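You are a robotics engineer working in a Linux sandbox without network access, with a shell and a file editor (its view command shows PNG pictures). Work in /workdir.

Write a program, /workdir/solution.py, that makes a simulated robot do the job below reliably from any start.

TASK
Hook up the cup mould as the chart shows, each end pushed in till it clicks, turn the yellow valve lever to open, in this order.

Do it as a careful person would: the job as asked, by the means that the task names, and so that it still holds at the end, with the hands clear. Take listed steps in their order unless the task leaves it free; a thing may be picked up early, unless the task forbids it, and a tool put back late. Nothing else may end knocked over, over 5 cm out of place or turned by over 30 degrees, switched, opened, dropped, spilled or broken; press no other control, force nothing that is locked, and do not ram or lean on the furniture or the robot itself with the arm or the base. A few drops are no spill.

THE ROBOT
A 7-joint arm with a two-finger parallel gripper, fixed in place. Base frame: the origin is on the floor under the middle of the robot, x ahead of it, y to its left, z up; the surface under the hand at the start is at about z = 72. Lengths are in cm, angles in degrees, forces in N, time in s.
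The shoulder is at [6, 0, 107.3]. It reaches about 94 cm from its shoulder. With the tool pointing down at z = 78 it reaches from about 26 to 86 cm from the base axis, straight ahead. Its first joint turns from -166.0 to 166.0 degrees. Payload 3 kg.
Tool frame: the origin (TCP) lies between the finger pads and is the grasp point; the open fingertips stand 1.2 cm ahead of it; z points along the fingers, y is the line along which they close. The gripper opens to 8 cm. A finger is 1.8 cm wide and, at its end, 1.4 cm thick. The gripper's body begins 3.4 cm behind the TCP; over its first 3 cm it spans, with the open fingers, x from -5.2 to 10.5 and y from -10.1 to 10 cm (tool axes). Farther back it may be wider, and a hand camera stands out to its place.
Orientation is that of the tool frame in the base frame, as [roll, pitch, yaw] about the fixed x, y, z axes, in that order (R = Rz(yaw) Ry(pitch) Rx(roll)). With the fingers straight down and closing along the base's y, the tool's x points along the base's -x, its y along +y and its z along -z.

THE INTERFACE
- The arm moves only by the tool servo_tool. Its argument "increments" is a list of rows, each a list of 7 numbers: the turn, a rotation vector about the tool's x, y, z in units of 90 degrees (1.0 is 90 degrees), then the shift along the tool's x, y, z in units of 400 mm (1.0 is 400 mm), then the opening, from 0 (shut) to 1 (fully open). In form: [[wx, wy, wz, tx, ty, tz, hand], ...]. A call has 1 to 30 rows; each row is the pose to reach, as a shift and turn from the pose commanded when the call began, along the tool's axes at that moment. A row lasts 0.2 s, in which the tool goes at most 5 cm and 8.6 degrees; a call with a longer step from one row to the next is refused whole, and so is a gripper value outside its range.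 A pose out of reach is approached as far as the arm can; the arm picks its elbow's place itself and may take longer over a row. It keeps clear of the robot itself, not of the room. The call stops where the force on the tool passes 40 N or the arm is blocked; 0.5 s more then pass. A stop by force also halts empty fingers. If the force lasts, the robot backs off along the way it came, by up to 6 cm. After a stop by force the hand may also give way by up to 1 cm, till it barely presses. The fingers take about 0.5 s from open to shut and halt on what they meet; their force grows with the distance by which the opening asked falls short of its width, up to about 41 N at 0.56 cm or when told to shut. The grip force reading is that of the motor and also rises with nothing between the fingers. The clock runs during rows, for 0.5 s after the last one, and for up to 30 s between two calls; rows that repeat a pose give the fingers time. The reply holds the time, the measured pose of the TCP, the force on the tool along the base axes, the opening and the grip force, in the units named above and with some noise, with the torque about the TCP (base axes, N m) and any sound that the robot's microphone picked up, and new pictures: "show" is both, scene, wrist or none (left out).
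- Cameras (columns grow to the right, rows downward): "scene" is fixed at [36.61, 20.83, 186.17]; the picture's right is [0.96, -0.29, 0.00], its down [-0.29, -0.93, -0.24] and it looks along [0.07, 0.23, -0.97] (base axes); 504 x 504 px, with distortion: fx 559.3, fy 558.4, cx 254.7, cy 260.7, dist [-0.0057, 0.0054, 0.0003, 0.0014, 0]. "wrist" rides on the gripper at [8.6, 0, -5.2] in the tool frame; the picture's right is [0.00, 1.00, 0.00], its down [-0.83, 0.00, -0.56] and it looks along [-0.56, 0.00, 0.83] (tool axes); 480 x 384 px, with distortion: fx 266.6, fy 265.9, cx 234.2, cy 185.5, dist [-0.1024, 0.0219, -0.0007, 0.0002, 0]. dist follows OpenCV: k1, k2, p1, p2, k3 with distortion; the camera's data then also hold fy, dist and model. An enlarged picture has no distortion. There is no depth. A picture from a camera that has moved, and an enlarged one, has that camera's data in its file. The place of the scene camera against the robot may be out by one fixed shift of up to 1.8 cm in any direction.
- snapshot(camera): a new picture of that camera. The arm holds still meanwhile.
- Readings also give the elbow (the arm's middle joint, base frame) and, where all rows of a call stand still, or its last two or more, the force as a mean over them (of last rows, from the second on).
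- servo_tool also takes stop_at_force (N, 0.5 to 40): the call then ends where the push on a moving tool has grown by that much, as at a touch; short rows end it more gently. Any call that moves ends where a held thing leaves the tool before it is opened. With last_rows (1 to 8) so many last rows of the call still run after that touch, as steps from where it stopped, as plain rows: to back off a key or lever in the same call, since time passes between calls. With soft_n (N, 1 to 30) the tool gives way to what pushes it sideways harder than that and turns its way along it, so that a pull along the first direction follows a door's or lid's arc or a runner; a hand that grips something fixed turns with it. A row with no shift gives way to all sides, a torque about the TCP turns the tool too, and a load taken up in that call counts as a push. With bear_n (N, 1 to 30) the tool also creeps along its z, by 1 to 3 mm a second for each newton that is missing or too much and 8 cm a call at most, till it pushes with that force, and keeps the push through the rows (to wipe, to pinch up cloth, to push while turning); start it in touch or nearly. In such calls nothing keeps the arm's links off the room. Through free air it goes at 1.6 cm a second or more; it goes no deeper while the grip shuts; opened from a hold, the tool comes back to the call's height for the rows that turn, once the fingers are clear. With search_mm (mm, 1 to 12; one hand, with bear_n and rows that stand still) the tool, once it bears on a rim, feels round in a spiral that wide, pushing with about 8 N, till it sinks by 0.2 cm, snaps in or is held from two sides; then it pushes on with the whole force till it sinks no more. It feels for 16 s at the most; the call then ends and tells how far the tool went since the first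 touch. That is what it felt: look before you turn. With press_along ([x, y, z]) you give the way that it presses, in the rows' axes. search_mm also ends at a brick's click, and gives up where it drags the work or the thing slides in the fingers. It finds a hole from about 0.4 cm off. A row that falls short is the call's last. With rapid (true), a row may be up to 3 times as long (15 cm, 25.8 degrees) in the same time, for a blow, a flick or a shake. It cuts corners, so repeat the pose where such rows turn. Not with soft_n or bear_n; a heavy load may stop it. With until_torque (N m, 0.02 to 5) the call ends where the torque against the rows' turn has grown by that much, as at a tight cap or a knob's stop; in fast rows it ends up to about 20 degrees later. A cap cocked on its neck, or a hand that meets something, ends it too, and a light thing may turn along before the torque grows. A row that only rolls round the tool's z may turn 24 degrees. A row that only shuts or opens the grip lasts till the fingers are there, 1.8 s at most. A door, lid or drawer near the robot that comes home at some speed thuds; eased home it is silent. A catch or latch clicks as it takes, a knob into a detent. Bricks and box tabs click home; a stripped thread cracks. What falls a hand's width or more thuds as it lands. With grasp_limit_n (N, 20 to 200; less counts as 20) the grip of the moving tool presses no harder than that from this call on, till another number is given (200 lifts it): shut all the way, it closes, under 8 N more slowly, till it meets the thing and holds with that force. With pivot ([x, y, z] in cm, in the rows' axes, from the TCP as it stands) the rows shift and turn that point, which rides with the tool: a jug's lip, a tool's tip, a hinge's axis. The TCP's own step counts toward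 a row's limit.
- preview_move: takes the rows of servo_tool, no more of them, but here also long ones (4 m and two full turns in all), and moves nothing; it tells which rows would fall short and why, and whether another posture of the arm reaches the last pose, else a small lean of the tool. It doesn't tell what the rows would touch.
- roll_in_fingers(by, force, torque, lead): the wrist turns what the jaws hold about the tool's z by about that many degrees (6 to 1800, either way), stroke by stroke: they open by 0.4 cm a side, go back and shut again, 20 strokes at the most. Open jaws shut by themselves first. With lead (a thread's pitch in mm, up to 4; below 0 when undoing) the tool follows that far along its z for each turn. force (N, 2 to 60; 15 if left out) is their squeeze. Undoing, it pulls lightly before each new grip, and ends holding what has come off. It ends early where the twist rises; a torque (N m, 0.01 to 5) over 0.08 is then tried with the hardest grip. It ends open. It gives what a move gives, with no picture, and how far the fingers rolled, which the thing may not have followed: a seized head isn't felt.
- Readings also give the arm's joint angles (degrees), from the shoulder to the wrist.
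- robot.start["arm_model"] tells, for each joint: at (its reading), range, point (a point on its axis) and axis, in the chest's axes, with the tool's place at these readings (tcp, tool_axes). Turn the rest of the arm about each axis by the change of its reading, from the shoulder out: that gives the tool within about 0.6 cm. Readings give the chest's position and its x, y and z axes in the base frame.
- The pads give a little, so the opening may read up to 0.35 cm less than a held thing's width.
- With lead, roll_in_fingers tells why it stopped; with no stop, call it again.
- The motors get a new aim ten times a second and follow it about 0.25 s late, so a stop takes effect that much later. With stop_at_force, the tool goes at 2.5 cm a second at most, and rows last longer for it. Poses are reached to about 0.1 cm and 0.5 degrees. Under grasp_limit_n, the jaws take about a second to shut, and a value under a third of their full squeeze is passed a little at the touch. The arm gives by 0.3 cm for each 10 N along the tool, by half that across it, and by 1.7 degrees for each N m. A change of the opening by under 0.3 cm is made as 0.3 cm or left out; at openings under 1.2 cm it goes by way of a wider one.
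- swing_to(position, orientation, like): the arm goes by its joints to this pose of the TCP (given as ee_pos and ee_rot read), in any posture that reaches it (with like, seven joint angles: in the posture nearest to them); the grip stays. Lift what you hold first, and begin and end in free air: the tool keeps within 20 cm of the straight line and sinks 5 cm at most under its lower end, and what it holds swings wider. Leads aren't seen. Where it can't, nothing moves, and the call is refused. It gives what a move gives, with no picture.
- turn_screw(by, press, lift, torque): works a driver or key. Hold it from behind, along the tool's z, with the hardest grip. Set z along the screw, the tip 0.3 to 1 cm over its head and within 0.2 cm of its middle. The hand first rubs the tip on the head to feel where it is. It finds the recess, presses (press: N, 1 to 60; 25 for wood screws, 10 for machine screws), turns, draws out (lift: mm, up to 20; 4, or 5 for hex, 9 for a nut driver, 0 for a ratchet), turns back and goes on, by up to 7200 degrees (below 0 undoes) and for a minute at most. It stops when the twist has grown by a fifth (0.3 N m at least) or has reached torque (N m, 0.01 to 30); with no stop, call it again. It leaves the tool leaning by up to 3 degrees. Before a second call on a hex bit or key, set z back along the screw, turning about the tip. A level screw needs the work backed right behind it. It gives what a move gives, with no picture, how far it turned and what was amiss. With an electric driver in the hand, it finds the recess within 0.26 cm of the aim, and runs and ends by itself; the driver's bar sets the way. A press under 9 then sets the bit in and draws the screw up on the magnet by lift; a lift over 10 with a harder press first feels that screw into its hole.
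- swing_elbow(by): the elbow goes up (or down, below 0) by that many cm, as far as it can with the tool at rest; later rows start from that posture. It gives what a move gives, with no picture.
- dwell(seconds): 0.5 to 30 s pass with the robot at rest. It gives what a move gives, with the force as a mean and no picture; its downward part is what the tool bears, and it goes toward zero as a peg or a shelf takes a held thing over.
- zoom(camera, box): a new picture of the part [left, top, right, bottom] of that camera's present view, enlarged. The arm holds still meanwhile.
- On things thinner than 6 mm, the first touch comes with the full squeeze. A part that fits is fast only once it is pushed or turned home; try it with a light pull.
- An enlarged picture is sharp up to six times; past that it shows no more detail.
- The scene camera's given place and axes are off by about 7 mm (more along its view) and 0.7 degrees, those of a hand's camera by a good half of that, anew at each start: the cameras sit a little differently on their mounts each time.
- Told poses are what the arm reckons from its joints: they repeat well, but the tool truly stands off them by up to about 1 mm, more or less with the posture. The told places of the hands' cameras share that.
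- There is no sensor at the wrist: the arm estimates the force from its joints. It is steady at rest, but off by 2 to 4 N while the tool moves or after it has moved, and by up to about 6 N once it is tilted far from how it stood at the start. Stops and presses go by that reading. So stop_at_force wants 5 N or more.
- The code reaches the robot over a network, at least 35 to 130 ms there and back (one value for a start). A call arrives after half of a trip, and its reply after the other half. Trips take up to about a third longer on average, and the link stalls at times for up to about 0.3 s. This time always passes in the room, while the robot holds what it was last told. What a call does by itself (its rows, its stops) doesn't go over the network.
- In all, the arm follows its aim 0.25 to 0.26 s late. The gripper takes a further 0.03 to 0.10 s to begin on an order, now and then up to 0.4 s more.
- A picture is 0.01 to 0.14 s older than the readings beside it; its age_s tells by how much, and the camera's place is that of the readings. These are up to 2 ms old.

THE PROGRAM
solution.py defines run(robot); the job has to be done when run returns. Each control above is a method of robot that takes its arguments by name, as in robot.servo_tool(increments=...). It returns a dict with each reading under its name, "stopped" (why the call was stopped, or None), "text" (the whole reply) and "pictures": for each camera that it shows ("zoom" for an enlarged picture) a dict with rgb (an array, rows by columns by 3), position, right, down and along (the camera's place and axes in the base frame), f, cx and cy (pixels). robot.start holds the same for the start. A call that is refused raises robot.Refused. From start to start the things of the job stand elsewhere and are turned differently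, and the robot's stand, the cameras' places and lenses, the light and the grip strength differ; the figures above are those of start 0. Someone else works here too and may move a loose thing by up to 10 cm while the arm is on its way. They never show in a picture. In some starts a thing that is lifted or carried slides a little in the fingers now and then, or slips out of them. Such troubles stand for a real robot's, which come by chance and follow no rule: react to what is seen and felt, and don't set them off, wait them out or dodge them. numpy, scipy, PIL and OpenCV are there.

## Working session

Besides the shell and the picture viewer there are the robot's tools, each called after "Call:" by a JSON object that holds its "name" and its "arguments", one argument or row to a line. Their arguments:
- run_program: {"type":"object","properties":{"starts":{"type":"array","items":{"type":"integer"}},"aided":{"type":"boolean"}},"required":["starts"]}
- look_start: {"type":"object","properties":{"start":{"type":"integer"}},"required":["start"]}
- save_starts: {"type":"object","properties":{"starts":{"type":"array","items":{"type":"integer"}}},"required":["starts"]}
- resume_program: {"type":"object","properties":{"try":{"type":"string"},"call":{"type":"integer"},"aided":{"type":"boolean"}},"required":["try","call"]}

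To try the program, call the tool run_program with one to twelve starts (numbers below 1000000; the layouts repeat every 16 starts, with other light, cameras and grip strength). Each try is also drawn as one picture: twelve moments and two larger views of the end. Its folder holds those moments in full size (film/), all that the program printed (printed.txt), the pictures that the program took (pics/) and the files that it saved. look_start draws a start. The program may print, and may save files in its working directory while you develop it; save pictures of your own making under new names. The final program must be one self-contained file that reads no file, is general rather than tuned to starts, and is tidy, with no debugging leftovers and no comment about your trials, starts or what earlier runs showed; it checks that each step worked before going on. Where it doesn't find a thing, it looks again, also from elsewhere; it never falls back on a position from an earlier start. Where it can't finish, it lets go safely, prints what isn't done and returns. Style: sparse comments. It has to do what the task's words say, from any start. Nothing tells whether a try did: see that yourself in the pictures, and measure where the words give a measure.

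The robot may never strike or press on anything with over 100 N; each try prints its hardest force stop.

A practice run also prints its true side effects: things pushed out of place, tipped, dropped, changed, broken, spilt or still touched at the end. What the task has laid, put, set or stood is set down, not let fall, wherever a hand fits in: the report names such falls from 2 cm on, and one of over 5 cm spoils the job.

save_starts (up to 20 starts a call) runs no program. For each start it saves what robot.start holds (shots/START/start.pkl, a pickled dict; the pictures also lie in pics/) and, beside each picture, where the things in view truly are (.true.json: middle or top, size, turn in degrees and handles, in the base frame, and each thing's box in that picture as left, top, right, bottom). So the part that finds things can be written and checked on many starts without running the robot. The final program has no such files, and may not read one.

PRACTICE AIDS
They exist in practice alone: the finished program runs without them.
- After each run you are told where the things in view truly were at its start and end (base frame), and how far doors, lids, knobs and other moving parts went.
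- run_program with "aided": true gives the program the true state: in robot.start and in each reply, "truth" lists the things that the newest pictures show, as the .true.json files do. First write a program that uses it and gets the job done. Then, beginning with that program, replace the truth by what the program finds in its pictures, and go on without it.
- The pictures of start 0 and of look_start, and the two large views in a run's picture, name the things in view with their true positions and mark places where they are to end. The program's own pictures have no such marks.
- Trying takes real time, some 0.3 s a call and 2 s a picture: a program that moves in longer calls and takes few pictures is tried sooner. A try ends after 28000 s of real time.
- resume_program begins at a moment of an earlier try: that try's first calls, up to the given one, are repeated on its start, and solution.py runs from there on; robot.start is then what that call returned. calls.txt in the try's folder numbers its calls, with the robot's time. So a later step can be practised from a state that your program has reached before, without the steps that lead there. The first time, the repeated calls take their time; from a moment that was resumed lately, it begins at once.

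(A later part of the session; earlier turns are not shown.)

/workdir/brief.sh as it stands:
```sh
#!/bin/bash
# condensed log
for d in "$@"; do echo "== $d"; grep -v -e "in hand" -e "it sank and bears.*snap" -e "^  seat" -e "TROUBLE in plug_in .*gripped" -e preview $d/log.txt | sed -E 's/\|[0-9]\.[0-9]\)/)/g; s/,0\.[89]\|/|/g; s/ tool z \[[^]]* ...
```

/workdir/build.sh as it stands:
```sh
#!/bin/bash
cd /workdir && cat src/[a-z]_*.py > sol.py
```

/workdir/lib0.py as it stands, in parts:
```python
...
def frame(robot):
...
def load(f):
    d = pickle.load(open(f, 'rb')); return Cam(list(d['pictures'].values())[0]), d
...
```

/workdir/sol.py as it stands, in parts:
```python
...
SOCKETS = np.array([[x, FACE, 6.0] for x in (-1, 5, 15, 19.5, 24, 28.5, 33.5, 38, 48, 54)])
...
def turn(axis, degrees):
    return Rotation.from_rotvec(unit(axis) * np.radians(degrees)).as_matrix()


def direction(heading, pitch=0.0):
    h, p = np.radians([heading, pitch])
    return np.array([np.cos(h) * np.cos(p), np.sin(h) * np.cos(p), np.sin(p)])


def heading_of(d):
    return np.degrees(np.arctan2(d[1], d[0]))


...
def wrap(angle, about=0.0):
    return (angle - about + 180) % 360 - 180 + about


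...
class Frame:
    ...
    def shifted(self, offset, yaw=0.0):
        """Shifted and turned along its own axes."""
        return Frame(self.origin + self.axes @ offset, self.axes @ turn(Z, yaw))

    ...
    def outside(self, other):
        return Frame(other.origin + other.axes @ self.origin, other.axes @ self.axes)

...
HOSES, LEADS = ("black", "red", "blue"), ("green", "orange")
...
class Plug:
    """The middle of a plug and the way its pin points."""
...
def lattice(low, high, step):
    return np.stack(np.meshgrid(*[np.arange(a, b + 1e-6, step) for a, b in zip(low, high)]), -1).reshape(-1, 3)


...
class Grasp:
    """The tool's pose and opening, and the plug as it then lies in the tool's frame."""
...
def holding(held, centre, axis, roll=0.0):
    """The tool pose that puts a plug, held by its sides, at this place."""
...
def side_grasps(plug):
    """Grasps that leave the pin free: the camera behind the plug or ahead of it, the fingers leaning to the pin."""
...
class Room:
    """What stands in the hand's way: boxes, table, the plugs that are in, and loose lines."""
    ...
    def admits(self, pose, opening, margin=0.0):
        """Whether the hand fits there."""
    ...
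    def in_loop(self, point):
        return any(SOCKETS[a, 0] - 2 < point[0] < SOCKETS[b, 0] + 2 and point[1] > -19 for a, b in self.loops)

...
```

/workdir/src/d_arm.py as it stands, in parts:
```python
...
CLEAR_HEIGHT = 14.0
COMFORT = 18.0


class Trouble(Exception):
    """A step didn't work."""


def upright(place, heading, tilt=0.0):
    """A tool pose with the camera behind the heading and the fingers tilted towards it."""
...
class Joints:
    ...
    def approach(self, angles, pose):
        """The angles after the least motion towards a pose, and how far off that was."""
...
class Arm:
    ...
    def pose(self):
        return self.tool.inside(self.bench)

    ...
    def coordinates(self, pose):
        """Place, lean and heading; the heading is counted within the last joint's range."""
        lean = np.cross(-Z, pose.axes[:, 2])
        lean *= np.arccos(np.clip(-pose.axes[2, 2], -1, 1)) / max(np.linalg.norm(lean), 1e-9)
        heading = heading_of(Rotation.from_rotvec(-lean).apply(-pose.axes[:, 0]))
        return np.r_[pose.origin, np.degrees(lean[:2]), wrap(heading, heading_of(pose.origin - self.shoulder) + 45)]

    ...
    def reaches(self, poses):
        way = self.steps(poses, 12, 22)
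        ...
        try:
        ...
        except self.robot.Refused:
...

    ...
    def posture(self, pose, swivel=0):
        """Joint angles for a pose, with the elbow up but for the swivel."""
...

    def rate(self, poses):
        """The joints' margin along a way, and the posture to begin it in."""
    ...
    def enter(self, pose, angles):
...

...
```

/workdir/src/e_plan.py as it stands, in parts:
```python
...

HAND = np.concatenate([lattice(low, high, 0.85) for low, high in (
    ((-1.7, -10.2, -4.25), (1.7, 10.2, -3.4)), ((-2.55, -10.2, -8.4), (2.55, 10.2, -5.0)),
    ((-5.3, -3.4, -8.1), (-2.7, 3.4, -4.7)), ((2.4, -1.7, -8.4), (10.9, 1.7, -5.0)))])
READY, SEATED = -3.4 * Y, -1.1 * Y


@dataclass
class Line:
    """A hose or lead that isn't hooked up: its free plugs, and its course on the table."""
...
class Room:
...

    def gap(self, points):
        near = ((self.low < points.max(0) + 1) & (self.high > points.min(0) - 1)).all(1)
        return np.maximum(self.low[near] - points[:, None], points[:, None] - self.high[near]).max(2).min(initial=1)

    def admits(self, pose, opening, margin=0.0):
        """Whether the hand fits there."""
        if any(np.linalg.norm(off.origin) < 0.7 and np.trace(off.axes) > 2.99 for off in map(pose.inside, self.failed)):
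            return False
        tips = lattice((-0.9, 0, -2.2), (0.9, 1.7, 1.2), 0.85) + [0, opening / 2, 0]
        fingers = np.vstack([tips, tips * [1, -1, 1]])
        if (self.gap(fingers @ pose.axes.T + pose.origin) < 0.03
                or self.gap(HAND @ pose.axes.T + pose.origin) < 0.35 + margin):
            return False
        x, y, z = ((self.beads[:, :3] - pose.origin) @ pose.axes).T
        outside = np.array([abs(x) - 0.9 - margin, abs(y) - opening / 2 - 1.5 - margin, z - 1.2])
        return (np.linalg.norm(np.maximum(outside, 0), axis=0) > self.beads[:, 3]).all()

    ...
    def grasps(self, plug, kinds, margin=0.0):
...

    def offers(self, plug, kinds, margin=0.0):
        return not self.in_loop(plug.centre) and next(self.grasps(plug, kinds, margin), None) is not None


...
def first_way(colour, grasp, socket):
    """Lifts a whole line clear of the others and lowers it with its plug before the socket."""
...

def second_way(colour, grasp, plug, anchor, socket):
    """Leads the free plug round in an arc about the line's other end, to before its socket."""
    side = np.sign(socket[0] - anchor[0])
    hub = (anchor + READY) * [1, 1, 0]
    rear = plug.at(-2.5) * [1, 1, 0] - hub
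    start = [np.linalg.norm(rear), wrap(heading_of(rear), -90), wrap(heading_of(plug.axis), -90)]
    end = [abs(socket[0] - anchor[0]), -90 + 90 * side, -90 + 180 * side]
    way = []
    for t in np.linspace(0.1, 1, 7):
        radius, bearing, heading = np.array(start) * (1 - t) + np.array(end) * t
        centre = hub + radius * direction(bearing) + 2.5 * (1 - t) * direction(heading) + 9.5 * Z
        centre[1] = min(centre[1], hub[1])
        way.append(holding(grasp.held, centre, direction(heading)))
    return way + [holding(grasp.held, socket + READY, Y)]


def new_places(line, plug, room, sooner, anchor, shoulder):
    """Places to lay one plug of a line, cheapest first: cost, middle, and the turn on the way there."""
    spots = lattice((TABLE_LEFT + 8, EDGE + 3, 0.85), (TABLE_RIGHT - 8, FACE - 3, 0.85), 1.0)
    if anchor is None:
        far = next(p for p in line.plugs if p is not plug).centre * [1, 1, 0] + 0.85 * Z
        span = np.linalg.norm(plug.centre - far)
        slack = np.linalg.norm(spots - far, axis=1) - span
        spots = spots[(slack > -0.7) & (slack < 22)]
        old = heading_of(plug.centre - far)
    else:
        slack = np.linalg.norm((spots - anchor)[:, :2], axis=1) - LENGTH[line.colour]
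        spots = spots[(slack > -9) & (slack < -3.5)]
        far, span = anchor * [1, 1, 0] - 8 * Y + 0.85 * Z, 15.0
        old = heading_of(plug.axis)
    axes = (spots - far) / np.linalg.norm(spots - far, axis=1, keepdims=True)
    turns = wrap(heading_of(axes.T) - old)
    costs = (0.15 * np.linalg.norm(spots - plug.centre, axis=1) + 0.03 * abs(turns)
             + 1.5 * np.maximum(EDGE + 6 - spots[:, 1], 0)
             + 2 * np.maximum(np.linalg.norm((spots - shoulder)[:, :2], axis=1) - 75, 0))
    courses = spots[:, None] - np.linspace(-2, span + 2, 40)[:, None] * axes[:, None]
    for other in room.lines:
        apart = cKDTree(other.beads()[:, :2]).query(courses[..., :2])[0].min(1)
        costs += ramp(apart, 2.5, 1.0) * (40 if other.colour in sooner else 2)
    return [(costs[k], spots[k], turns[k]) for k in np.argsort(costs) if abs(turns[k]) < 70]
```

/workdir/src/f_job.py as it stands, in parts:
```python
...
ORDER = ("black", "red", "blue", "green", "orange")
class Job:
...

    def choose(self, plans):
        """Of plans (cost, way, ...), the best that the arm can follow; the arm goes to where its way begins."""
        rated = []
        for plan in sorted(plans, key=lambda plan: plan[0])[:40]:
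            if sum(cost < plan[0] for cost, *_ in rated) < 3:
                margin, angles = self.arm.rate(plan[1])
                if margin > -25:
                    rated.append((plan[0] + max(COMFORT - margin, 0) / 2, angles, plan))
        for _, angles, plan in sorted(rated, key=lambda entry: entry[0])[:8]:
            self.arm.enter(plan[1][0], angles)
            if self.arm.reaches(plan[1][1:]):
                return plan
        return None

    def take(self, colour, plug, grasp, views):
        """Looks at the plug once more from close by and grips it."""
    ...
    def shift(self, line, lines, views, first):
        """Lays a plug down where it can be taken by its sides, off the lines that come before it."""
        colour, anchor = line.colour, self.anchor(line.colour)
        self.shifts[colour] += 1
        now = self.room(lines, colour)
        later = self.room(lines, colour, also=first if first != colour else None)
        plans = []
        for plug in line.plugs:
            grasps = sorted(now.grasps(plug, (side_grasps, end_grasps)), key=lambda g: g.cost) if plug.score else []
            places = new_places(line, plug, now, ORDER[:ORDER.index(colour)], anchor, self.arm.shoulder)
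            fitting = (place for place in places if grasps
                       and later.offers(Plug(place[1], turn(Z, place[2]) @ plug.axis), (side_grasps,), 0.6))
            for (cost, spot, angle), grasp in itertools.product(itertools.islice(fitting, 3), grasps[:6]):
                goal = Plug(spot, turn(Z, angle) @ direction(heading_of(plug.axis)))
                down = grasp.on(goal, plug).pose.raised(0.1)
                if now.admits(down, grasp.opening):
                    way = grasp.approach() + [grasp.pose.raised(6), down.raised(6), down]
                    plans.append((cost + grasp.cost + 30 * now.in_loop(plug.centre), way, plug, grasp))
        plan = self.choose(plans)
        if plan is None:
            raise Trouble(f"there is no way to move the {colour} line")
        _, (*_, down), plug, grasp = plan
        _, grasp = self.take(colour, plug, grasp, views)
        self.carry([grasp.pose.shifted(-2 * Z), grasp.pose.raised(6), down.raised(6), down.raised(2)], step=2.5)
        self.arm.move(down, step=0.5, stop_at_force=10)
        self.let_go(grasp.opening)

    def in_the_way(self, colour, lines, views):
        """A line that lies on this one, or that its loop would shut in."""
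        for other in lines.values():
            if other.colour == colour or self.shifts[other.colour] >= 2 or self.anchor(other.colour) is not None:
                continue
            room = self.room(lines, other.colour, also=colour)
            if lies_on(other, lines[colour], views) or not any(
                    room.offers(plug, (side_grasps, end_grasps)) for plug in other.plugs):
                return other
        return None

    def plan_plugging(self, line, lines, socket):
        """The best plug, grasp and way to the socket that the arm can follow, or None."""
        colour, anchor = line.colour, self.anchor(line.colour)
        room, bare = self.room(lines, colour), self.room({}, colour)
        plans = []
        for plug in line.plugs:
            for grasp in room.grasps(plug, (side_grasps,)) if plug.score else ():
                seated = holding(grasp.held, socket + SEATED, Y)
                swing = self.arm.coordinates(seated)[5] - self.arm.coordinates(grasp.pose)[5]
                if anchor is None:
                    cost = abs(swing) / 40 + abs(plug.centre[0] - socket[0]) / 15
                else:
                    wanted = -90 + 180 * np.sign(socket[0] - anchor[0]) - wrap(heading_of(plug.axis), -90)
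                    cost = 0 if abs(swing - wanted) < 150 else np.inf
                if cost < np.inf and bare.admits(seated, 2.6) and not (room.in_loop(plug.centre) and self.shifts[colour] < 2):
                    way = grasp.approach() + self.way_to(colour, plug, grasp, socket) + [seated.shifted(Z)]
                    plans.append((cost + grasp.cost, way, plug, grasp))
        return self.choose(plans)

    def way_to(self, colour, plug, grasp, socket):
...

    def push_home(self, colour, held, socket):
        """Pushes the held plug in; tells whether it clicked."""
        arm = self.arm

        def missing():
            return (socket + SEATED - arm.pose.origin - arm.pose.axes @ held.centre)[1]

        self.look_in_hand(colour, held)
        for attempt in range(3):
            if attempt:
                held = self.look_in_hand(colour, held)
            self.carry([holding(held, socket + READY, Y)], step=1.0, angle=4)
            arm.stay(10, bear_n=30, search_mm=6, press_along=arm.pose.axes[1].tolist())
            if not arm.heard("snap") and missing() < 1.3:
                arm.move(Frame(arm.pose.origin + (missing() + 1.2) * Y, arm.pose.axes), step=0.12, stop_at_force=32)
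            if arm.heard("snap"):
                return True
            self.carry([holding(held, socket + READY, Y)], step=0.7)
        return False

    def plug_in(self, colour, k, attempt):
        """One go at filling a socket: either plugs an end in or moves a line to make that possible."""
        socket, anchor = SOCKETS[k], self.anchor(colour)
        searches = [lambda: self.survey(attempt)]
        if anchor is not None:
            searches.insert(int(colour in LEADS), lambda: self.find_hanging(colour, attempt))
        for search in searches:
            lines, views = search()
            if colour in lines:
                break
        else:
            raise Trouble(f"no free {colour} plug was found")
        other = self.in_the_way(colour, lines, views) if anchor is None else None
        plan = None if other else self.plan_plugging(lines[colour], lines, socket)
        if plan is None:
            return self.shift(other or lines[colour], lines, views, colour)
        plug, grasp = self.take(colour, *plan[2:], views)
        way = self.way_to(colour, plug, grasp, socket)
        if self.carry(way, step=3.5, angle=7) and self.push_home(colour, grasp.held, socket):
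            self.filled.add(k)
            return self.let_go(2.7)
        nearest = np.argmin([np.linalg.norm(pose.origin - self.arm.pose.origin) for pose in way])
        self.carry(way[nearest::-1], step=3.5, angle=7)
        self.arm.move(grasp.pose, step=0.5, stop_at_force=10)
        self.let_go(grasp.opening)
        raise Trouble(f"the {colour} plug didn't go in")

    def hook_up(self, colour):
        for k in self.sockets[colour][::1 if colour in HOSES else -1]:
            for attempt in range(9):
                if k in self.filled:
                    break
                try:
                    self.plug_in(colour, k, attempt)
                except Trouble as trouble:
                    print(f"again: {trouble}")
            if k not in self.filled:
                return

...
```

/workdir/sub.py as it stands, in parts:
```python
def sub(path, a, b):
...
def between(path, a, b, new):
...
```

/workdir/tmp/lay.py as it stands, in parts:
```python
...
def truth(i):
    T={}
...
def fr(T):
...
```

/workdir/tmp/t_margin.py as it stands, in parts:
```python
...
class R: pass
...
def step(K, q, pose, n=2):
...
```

```bash
cd /workdir && cat smoke.py sub.py && cat > tmp/t_why.py <<'EOF'
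import sys, pickle; sys.path.insert(0,'/workdir')
import numpy as np, sol; from sol import *
np.set_printoptions(precision=2, suppress=True, linewidth=200)
(lines, views, white), bench, truth, filled, sockets, shoulder = pickle.load(open(sys.argv[1],'rb'))
colour = sys.argv[2]
loops=[sockets[c] for c in sockets if filled.issuperset(sockets[c])]
room = Room(filled, loops, [l for c,l in lines.items() if c!=colour], []); bare=Room(filled, loops, [], [])
for plug in lines[colour].plugs:
    print(plug.centre, heading_of(plug.axis), plug.score, room.in_loop(plug.centre))
    for g in side_grasps(plug):
        print('  ', g.held.axis, room.admits(g.pose,g.opening), room.admits(g.pose,g.opening,0.6), [bare.admits(holding(g.held,SOCKETS[k]+SEATED,Y),2.6) for k in sockets[colour]])
EOF
python tmp/t_why.py runs/024_start3/107_survey.pkl red; W=230 ./brief.sh runs/024_start3 | sed -n '60,125p' | cut -c1-200
```

```text
"""Runs the job's logic on an ideal mock robot with a saved survey: catches typos and shows plans."""
import sys, pickle, time, os, glob; sys.path.insert(0, '/workdir')
f = os.path.abspath(sys.argv[1]); layout = int(f.split('start')[1].split('/')[0]) % 16
os.chdir('/workdir/tmp'); open('log.txt', 'w')
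import dev, sol; from sol import *
(lines, views, white), bench, truth, filled, sockets, _ = pickle.load(open(f, 'rb'))
for v in views: v.maps = colour_maps(v.rgb, white)
class Mock:
    class Refused(Exception): pass
    def __init__(s):
        s.start = pickle.load(open(f'/workdir/shots/{layout}/start.pkl', 'rb')); s.r = dict(s.start); s.J = Joints(s.start); s.w = 1.58
    def put(s, p, q=None):
        q = s.J.follow(np.array(s.r['joint angles'] if q is None else q), [p])[0]
        s.r = dict(s.r, ee_pos=p.origin, ee_rot=Rotation.from_matrix(p.axes).as_euler('xyz', degrees=True), text='', stopped=None); s.r['joint angles'] = q
    def servo_tool(s, increments, **k):
        assert 1 <= len(increments) <= 30
        here = Frame(np.array(s.r['ee_pos']), Rotation.from_euler('xyz', s.r['ee_rot'], degrees=True).as_matrix()); last = here
        for row in increments:
            p = Frame(np.array(row[3:6]) * 40, Rotation.from_rotvec(np.array(row[:3]) * np.pi / 2).as_matrix()).outside(here)
            d = p.inside(last); assert np.linalg.norm(d.origin) <= 5 and Rotation.from_matrix(d.axes).magnitude() <= np.radians(8.6), d; last = p; s.put(p)
        s.r['gripper_width'] = row[6] * 8 or s.w
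        if 'search_mm' in k:
            s.put(last.shifted(2.3 * np.array(k['press_along']))); s.r['text'] = 'heard: snap'
        return s.r
    def swing_to(s, position, orientation, like):
        s.put(Frame(np.array(position), Rotation.from_euler('xyz', orientation, degrees=True).as_matrix()), like); return s.r
    def preview_move(s, increments): return {'text': 'every row is in reach'}
    def snapshot(s, camera): return s.start
    def dwell(s, seconds): return s.r
m = Mock(); job = Job(dev.Spy(m)); job.arm.bench, job.mount, job.white, job.sockets, job.filled = bench, np.zeros(6), white, sockets, set(filled)
HANG = dict(black=(-29.8, -1.8, -32), red=(-33.3, -8, -58), blue=(-33.1, -6.9, -54))
def find(colour, vs, points, pitches, count=1, prior=None):
    a = job.anchor(colour)
    if len(pitches) > 1:
        return [Plug(np.array([a[0], *HANG[colour][:2]]), direction(-90, HANG[colour][2]), 3)] if colour in HOSES else []
    if a is not None: return [Plug(np.array([a[0] - 20, -23, 0.85]), direction(-160), 3)] if colour in LEADS else []
    return lines[colour].plugs if colour in lines else []
sol.find_plugs = find; sol.fit_plug = lambda c, v, g, p=None: Plug(g.centre, g.axis, 1.0)
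sol.trace = lambda c, v, a, b: lines[c].course
_lo = sol.lies_on; sol.lies_on = lambda a, b, v: _lo(a, b, views)
_take = Job.take
def take(self, colour, plug, grasp, *a):
    m.w = 2.7 if abs(grasp.held.axis[1]) > 0.5 else 1.58; return _take(self, colour, plug, grasp, *a)
Job.take = take
_shift = Job.shift
def shift(self, line, *a):
    _shift(self, line, *a); raise SystemExit if len(sys.argv) < 3 else Trouble('shifted')
Job.shift = shift
t = time.time()
try:
    for c in (sys.argv[2].split(',') if len(sys.argv) > 2 else ORDER): job.hook_up(c)
    job.check_plugs(); Job.lever_angle = lambda s, it=iter([0, 90, 90, 90]): next(it); job.open_valve()
except SystemExit: pass
print('time %.1f' % (time.time() - t))
os.system("grep -e chose -e took -e shifted -e TROUBLE log.txt | sed -E 's/ tool z \\[[^]]*\\]//; s/ +/ /g' | cut -c1-150 | head -${N:-24}")
def sub(path, a, b):
    path = '/workdir/' + path
    s = open(path).read(); assert s.count(a) == 1, (path, a, s.count(a)); open(path, 'w').write(s.replace(a, b))
def between(path, a, b, new):
    path = '/workdir/' + path
    s = open(path).read(); i = s.index(a); j = s.index(b, i) if b else len(s); open(path, 'w').write(s[:i] + new + s[j:])
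[ -9.92 -10.6    0.84] 171.8274637505724 3.731358901237694 False
   [-0.98  0.    0.21] False False [np.True_, np.True_]
   [-0.92  0.    0.39] False False [np.True_, np.True_]
   [-1.    0.    0.03] True True [False, np.True_]
   [0.98 0.   0.21] False False [np.True_, np.True_]
   [0.92 0.   0.39] False False [np.True_, np.True_]
[ 23.46 -13.54   0.74] -2.2030036698404922 1.7130303203460029 True
   [-0.98  0.    0.21] False False [np.True_, np.True_]
   [-0.92  0.    0.39] False False [np.True_, np.True_]
   [-1.    0.    0.03] False False [False, np.True_]
   [0.98 0.   0.21] False False [np.True_, np.True_]
   [0.92 0.   0.39] False False [np.True_, np.True_]
 chose of 18 cost 0.0 margin 47 q [100, 21, -15, 120, -11, 30, 56]
 #248 took red [ -9.95 -10.51 0.85] h174 p-0 s0.98 ERR mm [0 1 1] deg 3 held [0. 1. 0.] w 2.71 q [96, 44, -12, 113, -10, 14, 58]
 shifted red for red to [ -9.88 -12.03 6.41]
#259 t437 survey red (-10,-11|175) (23,-14|-5); blue (19,-19|3) (-13,-20|-178); green (52,-10|-5) (24,-7|176); orange (61,-10|19) (28,-21|-161)
 chose of 4 cost 3.1 margin 42 q [76, 15, 12, 128, 15, 30, -62]
 #267 took blue [-13.19 -19.75 0.85] h-178 p-0 s0.89 ERR mm [0 0 2] deg 0 held [-0.98 0. 0.21] w 1.58 q [80, 40, 10, 121, 14, 13, -63]
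 #272 push blue -1.0 True off [ 0.01 -0.11 -0. ]
#280 t481 hanging blue (-1,-33,-6.9|-91) [ -0.93 -33.11 -6.91] h-91 p-54 s2.71ERR mm [0 1 1] deg 1
 chose of 23 cost 3.8 margin 13 q [111, 1, -26, 150, 70, 10, -47]
 #295 took blue [ -0.93 -33.12 -6.93] h-91 p-54 s1.00 ERR mm [0 1 1] deg 1 held [0.81 0. 0.59] w 1.68 q [124, 44, -23, 137, 152, 30, -107]
 #300 push blue 15.0 True off [ 0.01 -0.29 -0.08]
#311 t546 survey red (-10,-11|175) (23,-14|-5); green (52,-10|-5) (24,-7|176); orange (61,-10|19) (28,-21|-161)
 chose of 0 None q [33, 5, -20, 125, -4, 59, -30]
 chose of 12 cost 3.3 margin 33 q [15, 9, 4, 138, 14, 19, -34]
 #319 took green [52.38 -9.89 0.85] h-5 p0 s0.99 ERR mm [1 1 1] deg 0 held [-0. -1. -0.] w 2.71 q [13, 36, 9, 130, 18, 0, -38]
 shifted green for green to [65.69 -8.98 6.49]
#330 t574 survey red (-10,-11|174) (23,-14|-5); green (37,-8|-178) (66,-7|0); orange (29,-21|-161) (61,-10|20)
 chose of 5 cost 3.4 margin 32 q [27, 25, -14, 112, -9, 37, 66]
 #338 took green [65.97 -7.43 0.85] h0 p-0 s0.93 ERR mm [0 1 1] deg 3 held [-0.98 0. 0.21] w 1.58 q [22, 47, -11, 106, -6, 22, 65]
 #343 push green 48.0 True off [ 0.01 -0.06 0.01]
#352 t614 survey red (-10,-11|175) (23,-14|-5); orange (61,-10|19) (28,-21|-161)
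#357 t624 hanging green (44,-30,-4.2|-102) [ 44.36 -30.07 -4.18] h-102 p-52 s2.87ERR mm [0 0 1] deg 2
 chose of 11 cost 2.0 margin -8 q [92, -30, -88, 160, -39, 12, -184]
 #365 servo_tool {'stop_at_force': 10} ['out of reach, approached as far as the arm can: row 4 (row 4: joint 3, 6, 7 at its end (1 is at the shoulder); short by 0.6 cm and 0.0 degrees)'] F [-2.2, -1.5
 TROUBLE in take the green plug wasn't gripped
#376 t659 survey red (-10,-11|174) (23,-14|-5); orange (29,-21|-162) (61,-10|20)
#381 t668 hanging green (44,-30,-4.1|-103) [ 44.37 -30.08 -4.11] h-103 p-51 s2.95ERR mm [0 0 1] deg 1
 chose of 11 None q [94, -43, -92, 154, -27, 26, -207]
 chose of 0 None q [94, -43, -92, 154, -27, 26, -207]
 TROUBLE in shift there is no way to move the green line
 TROUBLE in plug_in there is no way to move the green line
#393 t695 survey red (-10,-11|175) (23,-14|-6); orange (61,-10|19) (28,-21,0.7|-161)
#398 t706 hanging green (44,-30,-4.2|-101) [ 44.36 -30.07 -4.2 ] h-101 p-52 s3.30ERR mm [0 1 0] deg 3
 chose of 10 cost 1.0 margin -25 q [78, -13, -68, 162, -49, 4, -156]
 #407 took green [ 44.31 -30.07 -4.22] h-101 p-52 s0.99 ERR mm [0 0 0] deg 1 held [-0.87 0. 0.5 ] w 1.62 q [116, -62, -134, 148, -144, 34, -106]
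 #412 push green 38.0 True off [-0.02 -0.19 -0.1 ]
#423 t760 survey red (-10,-11|175) (23,-14|-5); orange (61,-10|18) (28,-21|-161)
 chose of 5 cost 4.4 margin 23 q [50, -5, -10, 150, 17, 42, -128]
 #431 took orange [ 28.46 -20.78 0.85] h-161 p-0 s0.94 ERR mm [ 0 -1 2] deg 2 held [-0.98 0. 0.21] w 1.58 q [48, 26, -1, 145, 45, 17, -150]
 #436 push orange 54.0 True off [ 0.02 -0.08 0.08]
#445 t804 survey red (-10,-11|175) (23,-14|-5); orange (30,-23|-170)
 chose of 3 cost 0.0 margin 20 q [57, -8, -21, 154, 17, 40, -123]
 #455 took orange [ 29.82 -22.97 0.85] h-170 p-0 s1.00 ERR mm [0 0 0] deg 2 held [-0.98 0. 0.21] w 1.68 q [52, 25, -5, 148, 58, 17, -155]
 #459 push orange 33.5 True off [ 0.03 -0.01 -0.24]
#470 check [0, 2, 3, 5, 6, 7, 8, 9]
#478 t855 survey red (-10,-11|175) (23,-14|-4)
 chose of 2 cost 3.1 margin 36 q [66, 22, 14, 117, 7, 34, -56]
 #486 took red [-10.06 -10.6 0.85] h175 p-0 s0.87 ERR mm [1 0 2] deg 0 held [-0.98 0. 0.21] w 1.58 q [70, 45, 11, 110, 4, 18, -56]
 #491 push red 5.0 True off [ 0. -0.12 0.07]
#499 t897 hanging red (5,-33,-8.1|-91) [ 5.1 -33.07 -8.09] h-91 p-58 s3.03ERR mm [-1 1 1] deg 2
 chose of 25 None q [129, 30, -31, 116, -36, 81, 112]
 chose of 0 None q [129, 30, -31, 116, -36, 81, 112]
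 TROUBLE in shift there is no way to move the red line
 TROUBLE in plug_in there is no way to move the red line
#541 t980 hanging red (5,-33,-8.1|-90) [ 5.12 -33.08 -8.13] h-90 p-58 s3.10ERR mm [0 1 1] deg 2
 chose of 26 None q [129, 30, -31, 117, -36, 81, 112]
 chose of 0 None q [129, 30, -31, 117, -36, 81, 112]
 TROUBLE in shift there is no way to move the red line
 TROUBLE in plug_in there is no way to move the red line
#581 t1058 hanging red (5,-33,-8.1|-91) [ 5.11 -33.03 -8.07] h-91 p-58 s2.99ERR mm [0 2 2] deg 2
 chose of 25 None q [128, 30, -30, 116, -36, 82, 112]
 chose of 0 None q [128, 30, -30, 116, -36, 82, 112]
 TROUBLE in shift there is no way to move the red line
 TROUBLE in plug_in there is no way to move the red line
#623 t1142 hanging red (5,-33,-8.1|-91) [ 5.08 -33.06 -8.11] h-91 p-58 s3.04ERR mm [-1 2 1] deg 3
 chose of 25 None q [129, 30, -31, 116, -36, 81, 112]
```

```bash
cd /workdir && for d in runs/0{15,16,17,18,19,20,21,22,23,24,25}_*; do [ -f $d/log.txt ] && echo $d $(grep -A3 -E "push (green 48|orange 54)" $d/log.txt | grep -E "survey|hanging" | grep -oE "(green|orange) \([^)]*\)(;|$| \[)" | tr '\n' ' '); done; sed -n '1,3p' runs/024_start3/calls.txt; sed -n '336,346p' runs/024_start3/calls.txt | cut -c1-200
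```

```text
runs/015_start11
runs/019_start0
runs/019_start11
runs/020_start0 green (32,-25,0.9|-152|3.2); orange (30,-22,0.8|-174|3.2)
runs/020_start11 green (29,-21,0.8|-168|3.4); orange (29,-20,0.8|-177|2.2)
runs/021_start1 green (30,-22,0.8|-167|3.7); orange (29,-20,0.8|-179|2.7)
runs/021_start13 green (28,-19,0.8|-174|3.3); orange (29,-22,0.9|-173|2.9)
runs/021_start2 orange (38,-18,1.2|130|2.8)
runs/021_start3 green (31,-24,0.8|-156|2.8); orange (31,-25,0.9|-162|3.9)
runs/021_start6 green (31,-24,0.8|-157|2.8); orange (52,-31,-10.5|-96|2.9) [
runs/021_start8 green (31,-24,0.8|-160|3.6); orange (30,-23,0.8|-173|3.1)
runs/023_start2
runs/023_start3
runs/023_start8
runs/024_start2 green (29,-21,0.8|-167|3.4); orange (31,-24,0.8|-172|3.2)
runs/024_start3 green (44,-30,-4.2|-102|2.9) [ orange (30,-23,0.9|-170|3.2)
runs/024_start8 green (31,-24,0.8|-160|3.8); orange (30,-23,0.8|-170|3.9)
1 1.0 s servo_tool
2 1.1 s snapshot
3 8.0 s servo_tool
336 584.8 s servo_tool
337 587.2 s servo_tool
338 588.6 s servo_tool
339 595.4 s servo_tool
340 596.8 s servo_tool
341 596.9 s snapshot
342 597.9 s servo_tool
343 602.8 s servo_tool
344 604.2 s servo_tool
345 605.6 s servo_tool
346 606.6 s servo_tool
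```

```bash
cd /workdir && cat > tmp/ed1.py <<'EOF'
import sys; sys.path.insert(0,'/workdir')
from sub import *
# hand model and stand into the arm module
between('src/e_plan.py', 'HAND = np.concatenate', 'READY, SEATED', '')
sub('src/d_arm.py', 'COMFORT = 18.0\n', '''COMFORT = 18.0
STAND = np.array([[-30, -21, 69], [15, 21, 75]])
# Points on the gripper's body, its camera and the wrist, in the tool frame.
HAND = np.concatenate([lattice(*block) for block in (
    ((-1.7, -10.2, -4.25), (1.7, 10.2, -3.4), 0.85), ((-2.55, -10.2, -8.4), (2.55, 10.2, -5.0), 0.85),
    ((-5.3, -3.4, -8.1), (-2.7, 3.4, -4.7), 0.85), ((2.4, -1.7, -8.4), (10.9, 1.7, -5.0), 0.85),
    ((-4, -4, -24), (4, 4, -12), 4))])
''')
sub('src/d_arm.py', '''        rated = []
        for swivel in (0, 30, -30):''', '''        for step in way:
            points = HAND @ step.axes.T + step.origin
            if ((points > STAND[0]) & (points < STAND[1])).all(1).any():
                return -np.inf, None
        rated = []
        for swivel in (0, 30, -30):''')
between('src/f_job.py', '    def choose(self, plans):', '    def take(', '''    def rank(self, plans):
        """The best of some plans (cost, way, ...), each with its cost for the arm and its first posture."""
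        rated = []
        for plan in sorted(plans, key=lambda plan: plan[0]):
            if sum(cost < plan[0] for cost, *_ in rated) < 3:
                margin, angles = self.arm.rate(plan[1])
                if margin > -25:
                    rated.append((plan[0] + max(COMFORT - margin, 0) / 2, angles, plan))
        return sorted(rated, key=lambda entry: entry[0])[:8]

    def choose(self, plans):
        """The best plan that the arm can follow, or None; the arm goes to where its way begins."""
        for _, angles, plan in self.rank(plans):
            self.arm.enter(plan[1][0], angles)
            if self.arm.reaches(plan[1][1:]):
                return plan
        return None

''')
between('src/f_job.py', '    def plan_plugging(', '    def push_home(', '''    def pluggings(self, line, room, anchor, socket):
        """Plans (cost, way, plug, grasp) that bring a plug of the line to the socket."""
        for plug in line.plugs:
            if not plug.score or room.in_loop(plug.centre) and self.shifts[line.colour] < 2:
                continue
            for grasp in room.grasps_for(plug, socket):
                seated = holding(grasp.held, socket + SEATED, Y)
                swing = self.arm.coordinates(seated)[5] - self.arm.coordinates(grasp.pose)[5]
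                if anchor is None:
                    cost = abs(swing) / 40 + abs(plug.centre[0] - socket[0]) / 15
                elif abs(swing + 90 - 180 * np.sign(socket[0] - anchor[0]) + wrap(heading_of(plug.axis), -90)) < 150:
                    cost = 0
                else:
                    continue
                way = grasp.approach() + way_to(line.colour, grasp, plug, anchor, socket) + [seated.shifted(Z)]
                yield cost + grasp.cost, way, plug, grasp

    def socket_order(self, colour):
        """A hose begins at the socket from which its free end will hang within easier reach."""
        def difficulty(order):
            anchor, socket = SOCKETS[order]
            y, z, pitch = HANGING[colour]
            line = Line(colour, [Plug(np.array([anchor[0], y, z]), direction(-90, pitch), 1.0)], np.zeros((0, 3)))
            ranked = self.rank(self.pluggings(line, self.room({}, colour), anchor, socket))
            return ranked[0][0] if ranked else np.inf

        left_first, right_first = self.sockets[colour], self.sockets[colour][::-1]
        return right_first if colour in LEADS else min(left_first, right_first, key=difficulty)

''')
sub('src/f_job.py', "plan = None if other else self.plan_plugging(lines[colour], lines, socket)", "plan = None if other else self.choose(self.pluggings(lines[colour], self.room(lines, colour), anchor, socket))")
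sub('src/f_job.py', "way = self.way_to(colour, plug, grasp, socket)\n", "way = way_to(colour, grasp, plug, anchor, socket)\n")
sub('src/f_job.py', "for k in self.sockets[colour][::1 if colour in HOSES else -1]:", "for k in self.socket_order(colour):")
sub('src/e_plan.py', '''def new_places(''', '''def way_to(colour, grasp, plug, anchor, socket):
    rest = first_way(colour, grasp, socket) if anchor is None else second_way(grasp, plug, anchor, socket)
    return [grasp.pose.shifted(-2 * Z)] + rest


def new_places(''')
sub('src/e_plan.py', 'def second_way(colour, grasp,', 'def second_way(grasp,')
sub('src/e_plan.py', 'READY, SEATED = -3.4 * Y, -1.1 * Y\n', '''READY, SEATED = -3.4 * Y, -1.1 * Y
# About where a hose's free plug hangs once the other is in: y, z and pitch.
HANGING = {"black": (-30, -2, -32), "red": (-33, -8, -58), "blue": (-33, -7, -54)}
''')
sub('src/e_plan.py', '''    def offers(self, plug, kinds, margin=0.0):
        return not self.in_loop(plug.centre) and next(self.grasps(plug, kinds, margin), None) is not None
''', '''    def grasps_for(self, plug, socket, margin=0.0):
        """The grasps with which the hand also fits at the socket."""
        return (grasp for grasp in self.grasps(plug, (side_grasps,), margin)
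                if self.gap(HAND, holding(grasp.held, socket + SEATED, Y)) > 0.35)
''')
between('src/e_plan.py', '    def gap(self, points):', '        near = ', '''    def gap(self, points, pose):
        points = points @ pose.axes.T + pose.origin
''')
sub('src/e_plan.py', '''        if (self.gap(fingers @ pose.axes.T + pose.origin) < 0.03
                or self.gap(HAND @ pose.axes.T + pose.origin) < 0.35 + margin):
''', '''        if self.gap(fingers, pose) < 0.03 or self.gap(HAND, pose) < 0.35 + margin:
''')
sub('src/f_job.py', '''            fitting = (place for place in places if grasps
                       and later.offers(Plug(place[1], turn(Z, place[2]) @ plug.axis), (side_grasps,), 0.6))
''', '''            fitting = ((cost, spot, angle) for cost, spot, angle in places if grasps and not later.in_loop(spot)
                       and all(any(later.grasps_for(Plug(spot, turn(Z, angle) @ plug.axis), SOCKETS[k], 0.6))
                               for k in self.sockets[colour]))
''')
sub('src/f_job.py', '''                    room.offers(plug, (side_grasps, end_grasps)) for plug in other.plugs):''', '''                    any(room.grasps(plug, (side_grasps, end_grasps))) for plug in other.plugs
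                    if not room.in_loop(plug.centre)):''')
EOF
python tmp/ed1.py && ./build.sh && cat > tmp/t_order.py <<'EOF'
import sys; sys.path.insert(0,'/workdir/tmp')
from t_margin import *
def job_for(i):
    r = R(); r.start = pickle.load(open(f'shots/{i}/start.pkl','rb'))
    job = Job(r); O, F = lay.fr(lay.truth(i)); job.arm.bench = Frame(np.array(O), F)
    job.sockets = {'black': [3, 5], 'red': [1, 4], 'blue': [0, 2], 'green': [7, 8], 'orange': [6, 9]}
    return job
H = dict(HANGING, green=(-30,-4.2,-52), orange=(-31,-10.5,-75))
if __name__ == '__main__':
  for i in map(int, sys.argv[1:]):
    job = job_for(i); print('layout', i, job.arm.shoulder); t = time.time()
    for colour in ORDER:
        out = []
        for order in (job.sockets[colour], job.sockets[colour][::-1]):
            anchor, socket = SOCKETS[order]; y, z, pitch = H[colour]
            dx, h = (0, -90) if colour in HOSES else (3 * np.sign(socket[0] - anchor[0]), -90 + 10 * np.sign(socket[0] - anchor[0]))
            line = Line(colour, [Plug(np.array([anchor[0] + dx, y, z]), direction(h, pitch), 1.0)], np.zeros((0, 3)))
            P = list(job.pluggings(line, job.room({}, colour), anchor, socket)); r = job.rank(P)
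            out.append('%d/%d ' % (len(r), len(P)) + ('c%.1f m%.0f %s lean%.0f z%s' % (r[0][0], job.arm.rate(r[0][2][1])[0], 'F' if r[0][2][3].held.axis[0] > 0 else 'N', np.degrees(np.arcsin(r[0][2][3].held.axis[2])), np.round(r[0][2][3].pose.axes[:, 2] * 10).astype(int).tolist()) if r else ''))
        print('   %-6s L: %-45s R: %s' % (colour, *out))
        job.filled |= set(job.sockets[colour])
    print('   %.1fs' % (time.time() - t))
EOF
python tmp/t_order.py 8 3 2 5 6 0 1 15
```

```text
layout 8 [ 19. -61.  35.]
   black  L: 8/8 c5.3 m9 F lean22 z[-2, 2, -10]            R: 4/8 c4.5 m11 N lean22 z[2, 2, -10]
   red    L: 0/24                                          R: 4/19 c13.0 m-2 N lean30 z[4, 4, -8]
   blue   L: 5/22 c16.7 m-8 F lean36 z[4, 2, -9]           R: 0/22 
   green  L: 8/17 c1.0 m19 F lean30 z[-1, 4, -9]           R: 0/9 
   orange L: 8/27 c1.8 m16 N lean22 z[-4, 7, -6]           R: 2/9 c5.2 m20 N lean12 z[9, 3, -3]
   8.8s
layout 3 [ 29. -61.  35.]
   black  L: 2/8 c5.0 m11 F lean36 z[0, -1, -10]           R: 6/8 c5.2 m10 N lean22 z[2, 2, -10]
   red    L: 5/24 c17.0 m-8 F lean36 z[4, 3, -9]           R: 0/20 
   blue   L: 8/22 c3.8 m18 F lean36 z[4, 2, -9]            R: 2/22 c10.6 m0 N lean36 z[0, 3, -10]
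   green  L: 7/12 c3.4 m11 F lean22 z[-1, 5, -9]           R: 2/12 c16.1 m-10 N lean30 z[-2, 4, -9]
   orange L: 8/24 c5.2 m10 F lean22 z[-4, 7, -6]           R: 0/13 
   8.9s
layout 2 [ 29. -66.  35.]
   black  L: 5/8 c1.0 m19 F lean22 z[-2, 2, -10]           R: 6/8 c1.2 m18 N lean22 z[2, 2, -10]
   red    L: 8/24 c5.2 m20 F lean12 z[-8, 3, -4]           R: 4/20 c2.2 m18 N lean22 z[5, 5, -7]
   blue   L: 8/22 c2.8 m31 F lean36 z[2, 3, -9]            R: 5/22 c1.0 m19 N lean22 z[2, 5, -8]
   green  L: 7/12 c0.0 m21 F lean22 z[-1, 5, -9]           R: 2/12 c13.6 m-5 N lean12 z[4, 6, -7]
   orange L: 8/24 c1.3 m17 F lean22 z[-4, 7, -6]           R: 3/13 c5.2 m22 N lean12 z[9, 3, -3]
   10.6s
layout 5 [ 14. -66.  35.]
   black  L: 6/8 c1.0 m19 F lean22 z[-2, 2, -10]           R: 5/8 c1.0 m20 N lean22 z[2, 2, -10]
   red    L: 5/24 c3.8 m14 F lean22 z[-5, 5, -7]           R: 5/18 c3.9 m16 N lean30 z[4, 4, -8]
   blue   L: 7/22 c5.9 m15 F lean12 z[-7, 4, -6]           R: 8/22 c3.5 m15 N lean22 z[5, 4, -8]
   green  L: 8/17 c1.0 m22 F lean30 z[-1, 4, -9]           R: 6/9 c4.0 m14 N lean36 z[0, 3, -10]
   orange L: 8/27 c2.2 m20 N lean12 z[-4, 8, -4]           R: 6/9 c5.2 m26 N lean12 z[9, 3, -3]
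   14.8s
layout 6 [ 24. -66.  35.]
   black  L: 8/8 c1.0 m18 F lean22 z[-2, 2, -10]           R: 6/8 c1.2 m18 N lean22 z[2, 2, -10]
   red    L: 6/24 c5.2 m19 F lean12 z[-8, 3, -4]           R: 5/20 c3.5 m15 N lean22 z[5, 5, -7]
   blue   L: 8/22 c2.8 m18 F lean36 z[2, 3, -9]            R: 6/22 c1.9 m16 N lean22 z[2, 5, -8]
   green  L: 8/12 c0.0 m21 F lean22 z[-1, 5, -9]           R: 2/12 c12.4 m-3 N lean36 z[0, 3, -10]
   orange L: 8/24 c1.8 m16 F lean22 z[-4, 7, -6]           R: 2/13 c5.2 m26 N lean12 z[9, 3, -3]
   12.0s
layout 0 [ 29. -71.  35.]
   black  L: 4/8 c0.0 m18 F lean22 z[0, 2, -10]            R: 5/8 c1.0 m25 N lean22 z[2, 2, -10]
   red    L: 8/24 c2.8 m23 F lean36 z[2, 4, -9]            R: 4/20 c1.2 m18 N lean22 z[2, 6, -8]
   blue   L: 8/22 c1.1 m18 F lean22 z[2, 5, -8]            R: 8/22 c1.0 m26 N lean22 z[2, 5, -8]
   green  L: 8/12 c0.0 m23 F lean22 z[-1, 5, -9]           R: 4/12 c6.9 m8 N lean36 z[0, 3, -10]
   orange L: 8/24 c1.0 m20 F lean22 z[-4, 7, -6]           R: 1/15 c5.2 m30 N lean12 z[9, 3, -3]
   10.8s
layout 1 [ 19. -79.  35.]
   black  L: 4/8 c0.0 m27 F lean22 z[0, 2, -10]            R: 4/8 c0.0 m27 N lean22 z[0, 2, -10]
   red    L: 8/24 c2.0 m19 F lean22 z[-5, 5, -7]           R: 8/19 c2.0 m33 N lean22 z[5, 5, -7]
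   blue   L: 8/22 c1.1 m18 F lean22 z[2, 5, -8]            R: 5/22 c1.0 m25 N lean22 z[2, 5, -8]
   green  L: 8/12 c1.0 m19 F lean30 z[-1, 4, -9]           R: 3/12 c0.0 m28 N lean22 z[1, 5, -9]
   orange L: 8/24 c3.4 m17 F lean36 z[-3, 6, -8]           R: 8/13 c5.2 m34 N lean12 z[9, 3, -3]
   8.2s
layout 15 [ 34. -71.  35.]
   black  L: 4/8 c0.0 m21 F lean22 z[0, 2, -10]            R: 4/8 c0.7 m17 N lean22 z[0, 2, -10]
   red    L: 8/24 c2.0 m24 F lean30 z[2, 4, -9]            R: 5/20 c1.0 m23 N lean22 z[2, 6, -8]
   blue   L: 6/22 c1.0 m18 F lean30 z[0, 4, -9]            R: 3/22 c0.0 m20 N lean22 z[0, 5, -8]
   green  L: 7/12 c0.6 m17 F lean22 z[-1, 5, -9]           R: 4/12 c7.5 m7 N lean36 z[0, 3, -10]
   orange L: 6/23 c1.8 m16 F lean22 z[-4, 7, -6]           R: 2/16 c5.2 m27 N lean12 z[9, 3, -3]
   6.9s
```

```bash
cd /workdir && cat > tmp/t_near.py <<'EOF'
import sys; sys.path.insert(0,'/workdir/tmp')
from t_order import *
def cands(plug):
    for ahead, lean, roll in itertools.product((1, -1), (-10, 0, 12, 22, 30, 36, 42, 48), range(-90, 91, 10)):
        sin, cos = np.sin(np.radians(lean)), np.cos(np.radians(lean))
        axis = np.array([ahead * cos, 0, sin]); held = Plug(0.5 * Z + 0.4 * axis, axis)
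        yield (ahead, lean, roll), Grasp(holding(held, plug.centre, plug.axis, roll), 4.4, held, 0)
def standgap(arm, pose):
    s = pose.outside(arm.bench); P = HAND @ s.axes.T + s.origin
    return np.maximum(STAND[0] - P, P - STAND[1]).max(1).min()
for i, colour, order in ((8,'red',[1,4]),(8,'red',[4,1]),(8,'blue',[0,2]),(8,'blue',[2,0]),(3,'red',[1,4]),(3,'red',[4,1])):
    job = job_for(i); arm = job.arm; J = arm.joints
    anchor, socket = SOCKETS[order]; y, z, pitch = HANGING[colour]
    plug = Plug(np.array([anchor[0], y, z]), direction(-90, pitch), 1.0); room = job.room({}, colour); res = []
    for w, g in cands(plug):
        seated = holding(g.held, socket + SEATED, Y)
        if not room.admits(g.pose, g.opening) or room.gap(HAND, seated) < 0.35: continue
        sg = min(standgap(arm, g.pose.shifted(-k * Z)) for k in (0, 2, 4, 6))
        if sg < 0: continue
        swing = arm.coordinates(seated)[5] - arm.coordinates(g.pose)[5]
        ok = abs(swing - 180 * np.sign(socket[0] - anchor[0])) < 150
        best = []
        for sw in (0, 30, -30, 60, -60):
            q = arm.posture(g.pose, sw); m = np.minimum(q - J.range[:, 0], J.range[:, 1] - q)
            miss = J.approach(q, g.pose.outside(arm.bench))[1]
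            if miss < 1: best.append((m.min(), sw, m.argmin() + 1, q))
        if best:
            b = max(best, key=lambda e: e[0]); res.append((b[0], ok, w, sg, *b[1:]))
    res.sort(key=lambda e: -e[0]); print(i, colour, order)
    for ok in (True, False):
        for r in [r for r in res if r[1] == ok][:5 if ok else 2]: print('   m%.0f %s %s stand %.1f sw%d j%d %s' % r)
EOF
python tmp/t_near.py
```

```text
8 red [1, 4]
   m16 True (1, 12, 60) stand 0.7 sw60 j2 [-12. -83. 139. 134.  32.  44.  89.]
   m16 True (1, 48, 20) stand 0.5 sw-30 j6 [108.  48. -23. 156.  -6. -17.  68.]
   m7 True (1, 0, 60) stand 0.4 sw60 j2 [ -4. -92. 139. 130.  30.  50.  94.]
   m7 True (1, 0, 70) stand 1.5 sw60 j2 [-10. -92. 138. 123.  25.  62.  96.]
   m5 True (1, 48, 10) stand 0.3 sw-30 j6 [ 92.  48.  -8. 157.  11. -28.  39.]
   m44 False (-1, 12, 60) stand 0.7 sw0 j4 [ 83.  53.  10. 130. -67.  71. -25.]
   m41 False (-1, 0, 60) stand 0.4 sw-30 j2 [111.  58.  -8. 127. -55.  66. -28.]
8 red [4, 1]
   m27 True (-1, 30, 40) stand 0.9 sw-30 j4 [  83.   48.  -24.  147. -127.   27.    1.]
   m22 True (-1, 30, 30) stand 0.9 sw0 j4 [  47.   41.   -1.  152. -142.   43.  -13.]
   m9 True (-1, 22, -40) stand 5.0 sw-60 j3 [ 133.  -75. -155.  129. -145.  -14. -141.]
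   m7 True (-1, 30, 20) stand 0.8 sw30 j5 [   9.   43.   19.  155. -157.   51.  -32.]
   m3 True (-1, 30, -40) stand 5.3 sw-60 j3 [ 143.  -67. -161.  138. -109.  -11. -173.]
   m37 False (-1, 12, -60) stand 6.7 sw-30 j4 [ 46.  61. -31. 137.  94.  92.  18.]
   m36 False (1, 12, -60) stand 6.7 sw0 j4 [  26.   54.  -16.  138.   84.   76. -162.]
8 blue [0, 2]
   m37 True (1, 48, 0) stand 2.9 sw-60 j5 [112.  45. -14. 136. 127.   6. -70.]
   m32 True (1, 48, -10) stand 1.4 sw-60 j5 [109.  43. -15. 138. 132.  13. -86.]
   m29 True (1, 48, 20) stand 3.4 sw-60 j4 [117.  45. -15. 145.  60.   1.  17.]
   m28 True (1, 42, 30) stand 3.6 sw-60 j4 [132.  50. -27. 146.  39.   7.  49.]
   m27 True (1, 36, 30) stand 3.3 sw-60 j4 [137.  52. -29. 147.  30.   4.  61.]
   m46 False (-1, 0, 50) stand 3.6 sw0 j2 [ 95.  53.   9. 127. -70.  74. -27.]
   m45 False (-1, 12, 50) stand 4.1 sw30 j2 [ 69.  54.  27. 129. -78.  78. -27.]
8 blue [2, 0]
   m-23 True (-1, 36, -10) stand 0.5 sw30 j6 [  34.   57.    9.  162.   -3.  -56. -193.]
   m29 False (1, 48, -20) stand 1.3 sw0 j4 [  55.   39.    1.  145.  132.   16. -137.]
   m25 False (1, 48, -10) stand 0.4 sw-30 j5 [  73.   40.  -10.  145.  139.   16. -127.]
3 red [1, 4]
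   m33 True (1, 48, 0) stand 4.9 sw-60 j5 [122.  49. -18. 131. 131.   6. -65.]
   m33 True (1, 48, 20) stand 5.9 sw-60 j4 [126.  49. -18. 141.  59.   1.  25.]
   m30 True (1, 42, 30) stand 6.1 sw-30 j4 [128.  48. -27. 144.  -3.   6.  88.]
   m29 True (1, 42, 20) stand 5.6 sw-60 j6 [130.  51. -19. 143.  52.  -4.  35.]
   m26 True (1, 36, 20) stand 5.0 sw-60 j6 [137.  55. -23. 144.  45.  -7.  47.]
   m47 False (-1, 12, 50) stand 6.7 sw0 j2 [ 98.  52.   6. 123. -62.  66. -30.]
   m46 False (-1, 12, 40) stand 5.7 sw30 j4 [ 78.  53.  23. 128. -84.  73. -23.]
3 red [4, 1]
   m23 False (1, 48, -20) stand 0.8 sw-30 j5 [  63.   40.   -5.  146.  141.   22. -142.]
   m-15 False (1, 42, -20) stand 0.1 sw-30 j6 [ 17.  59.  18. 161.  -5. -48. -32.]
```

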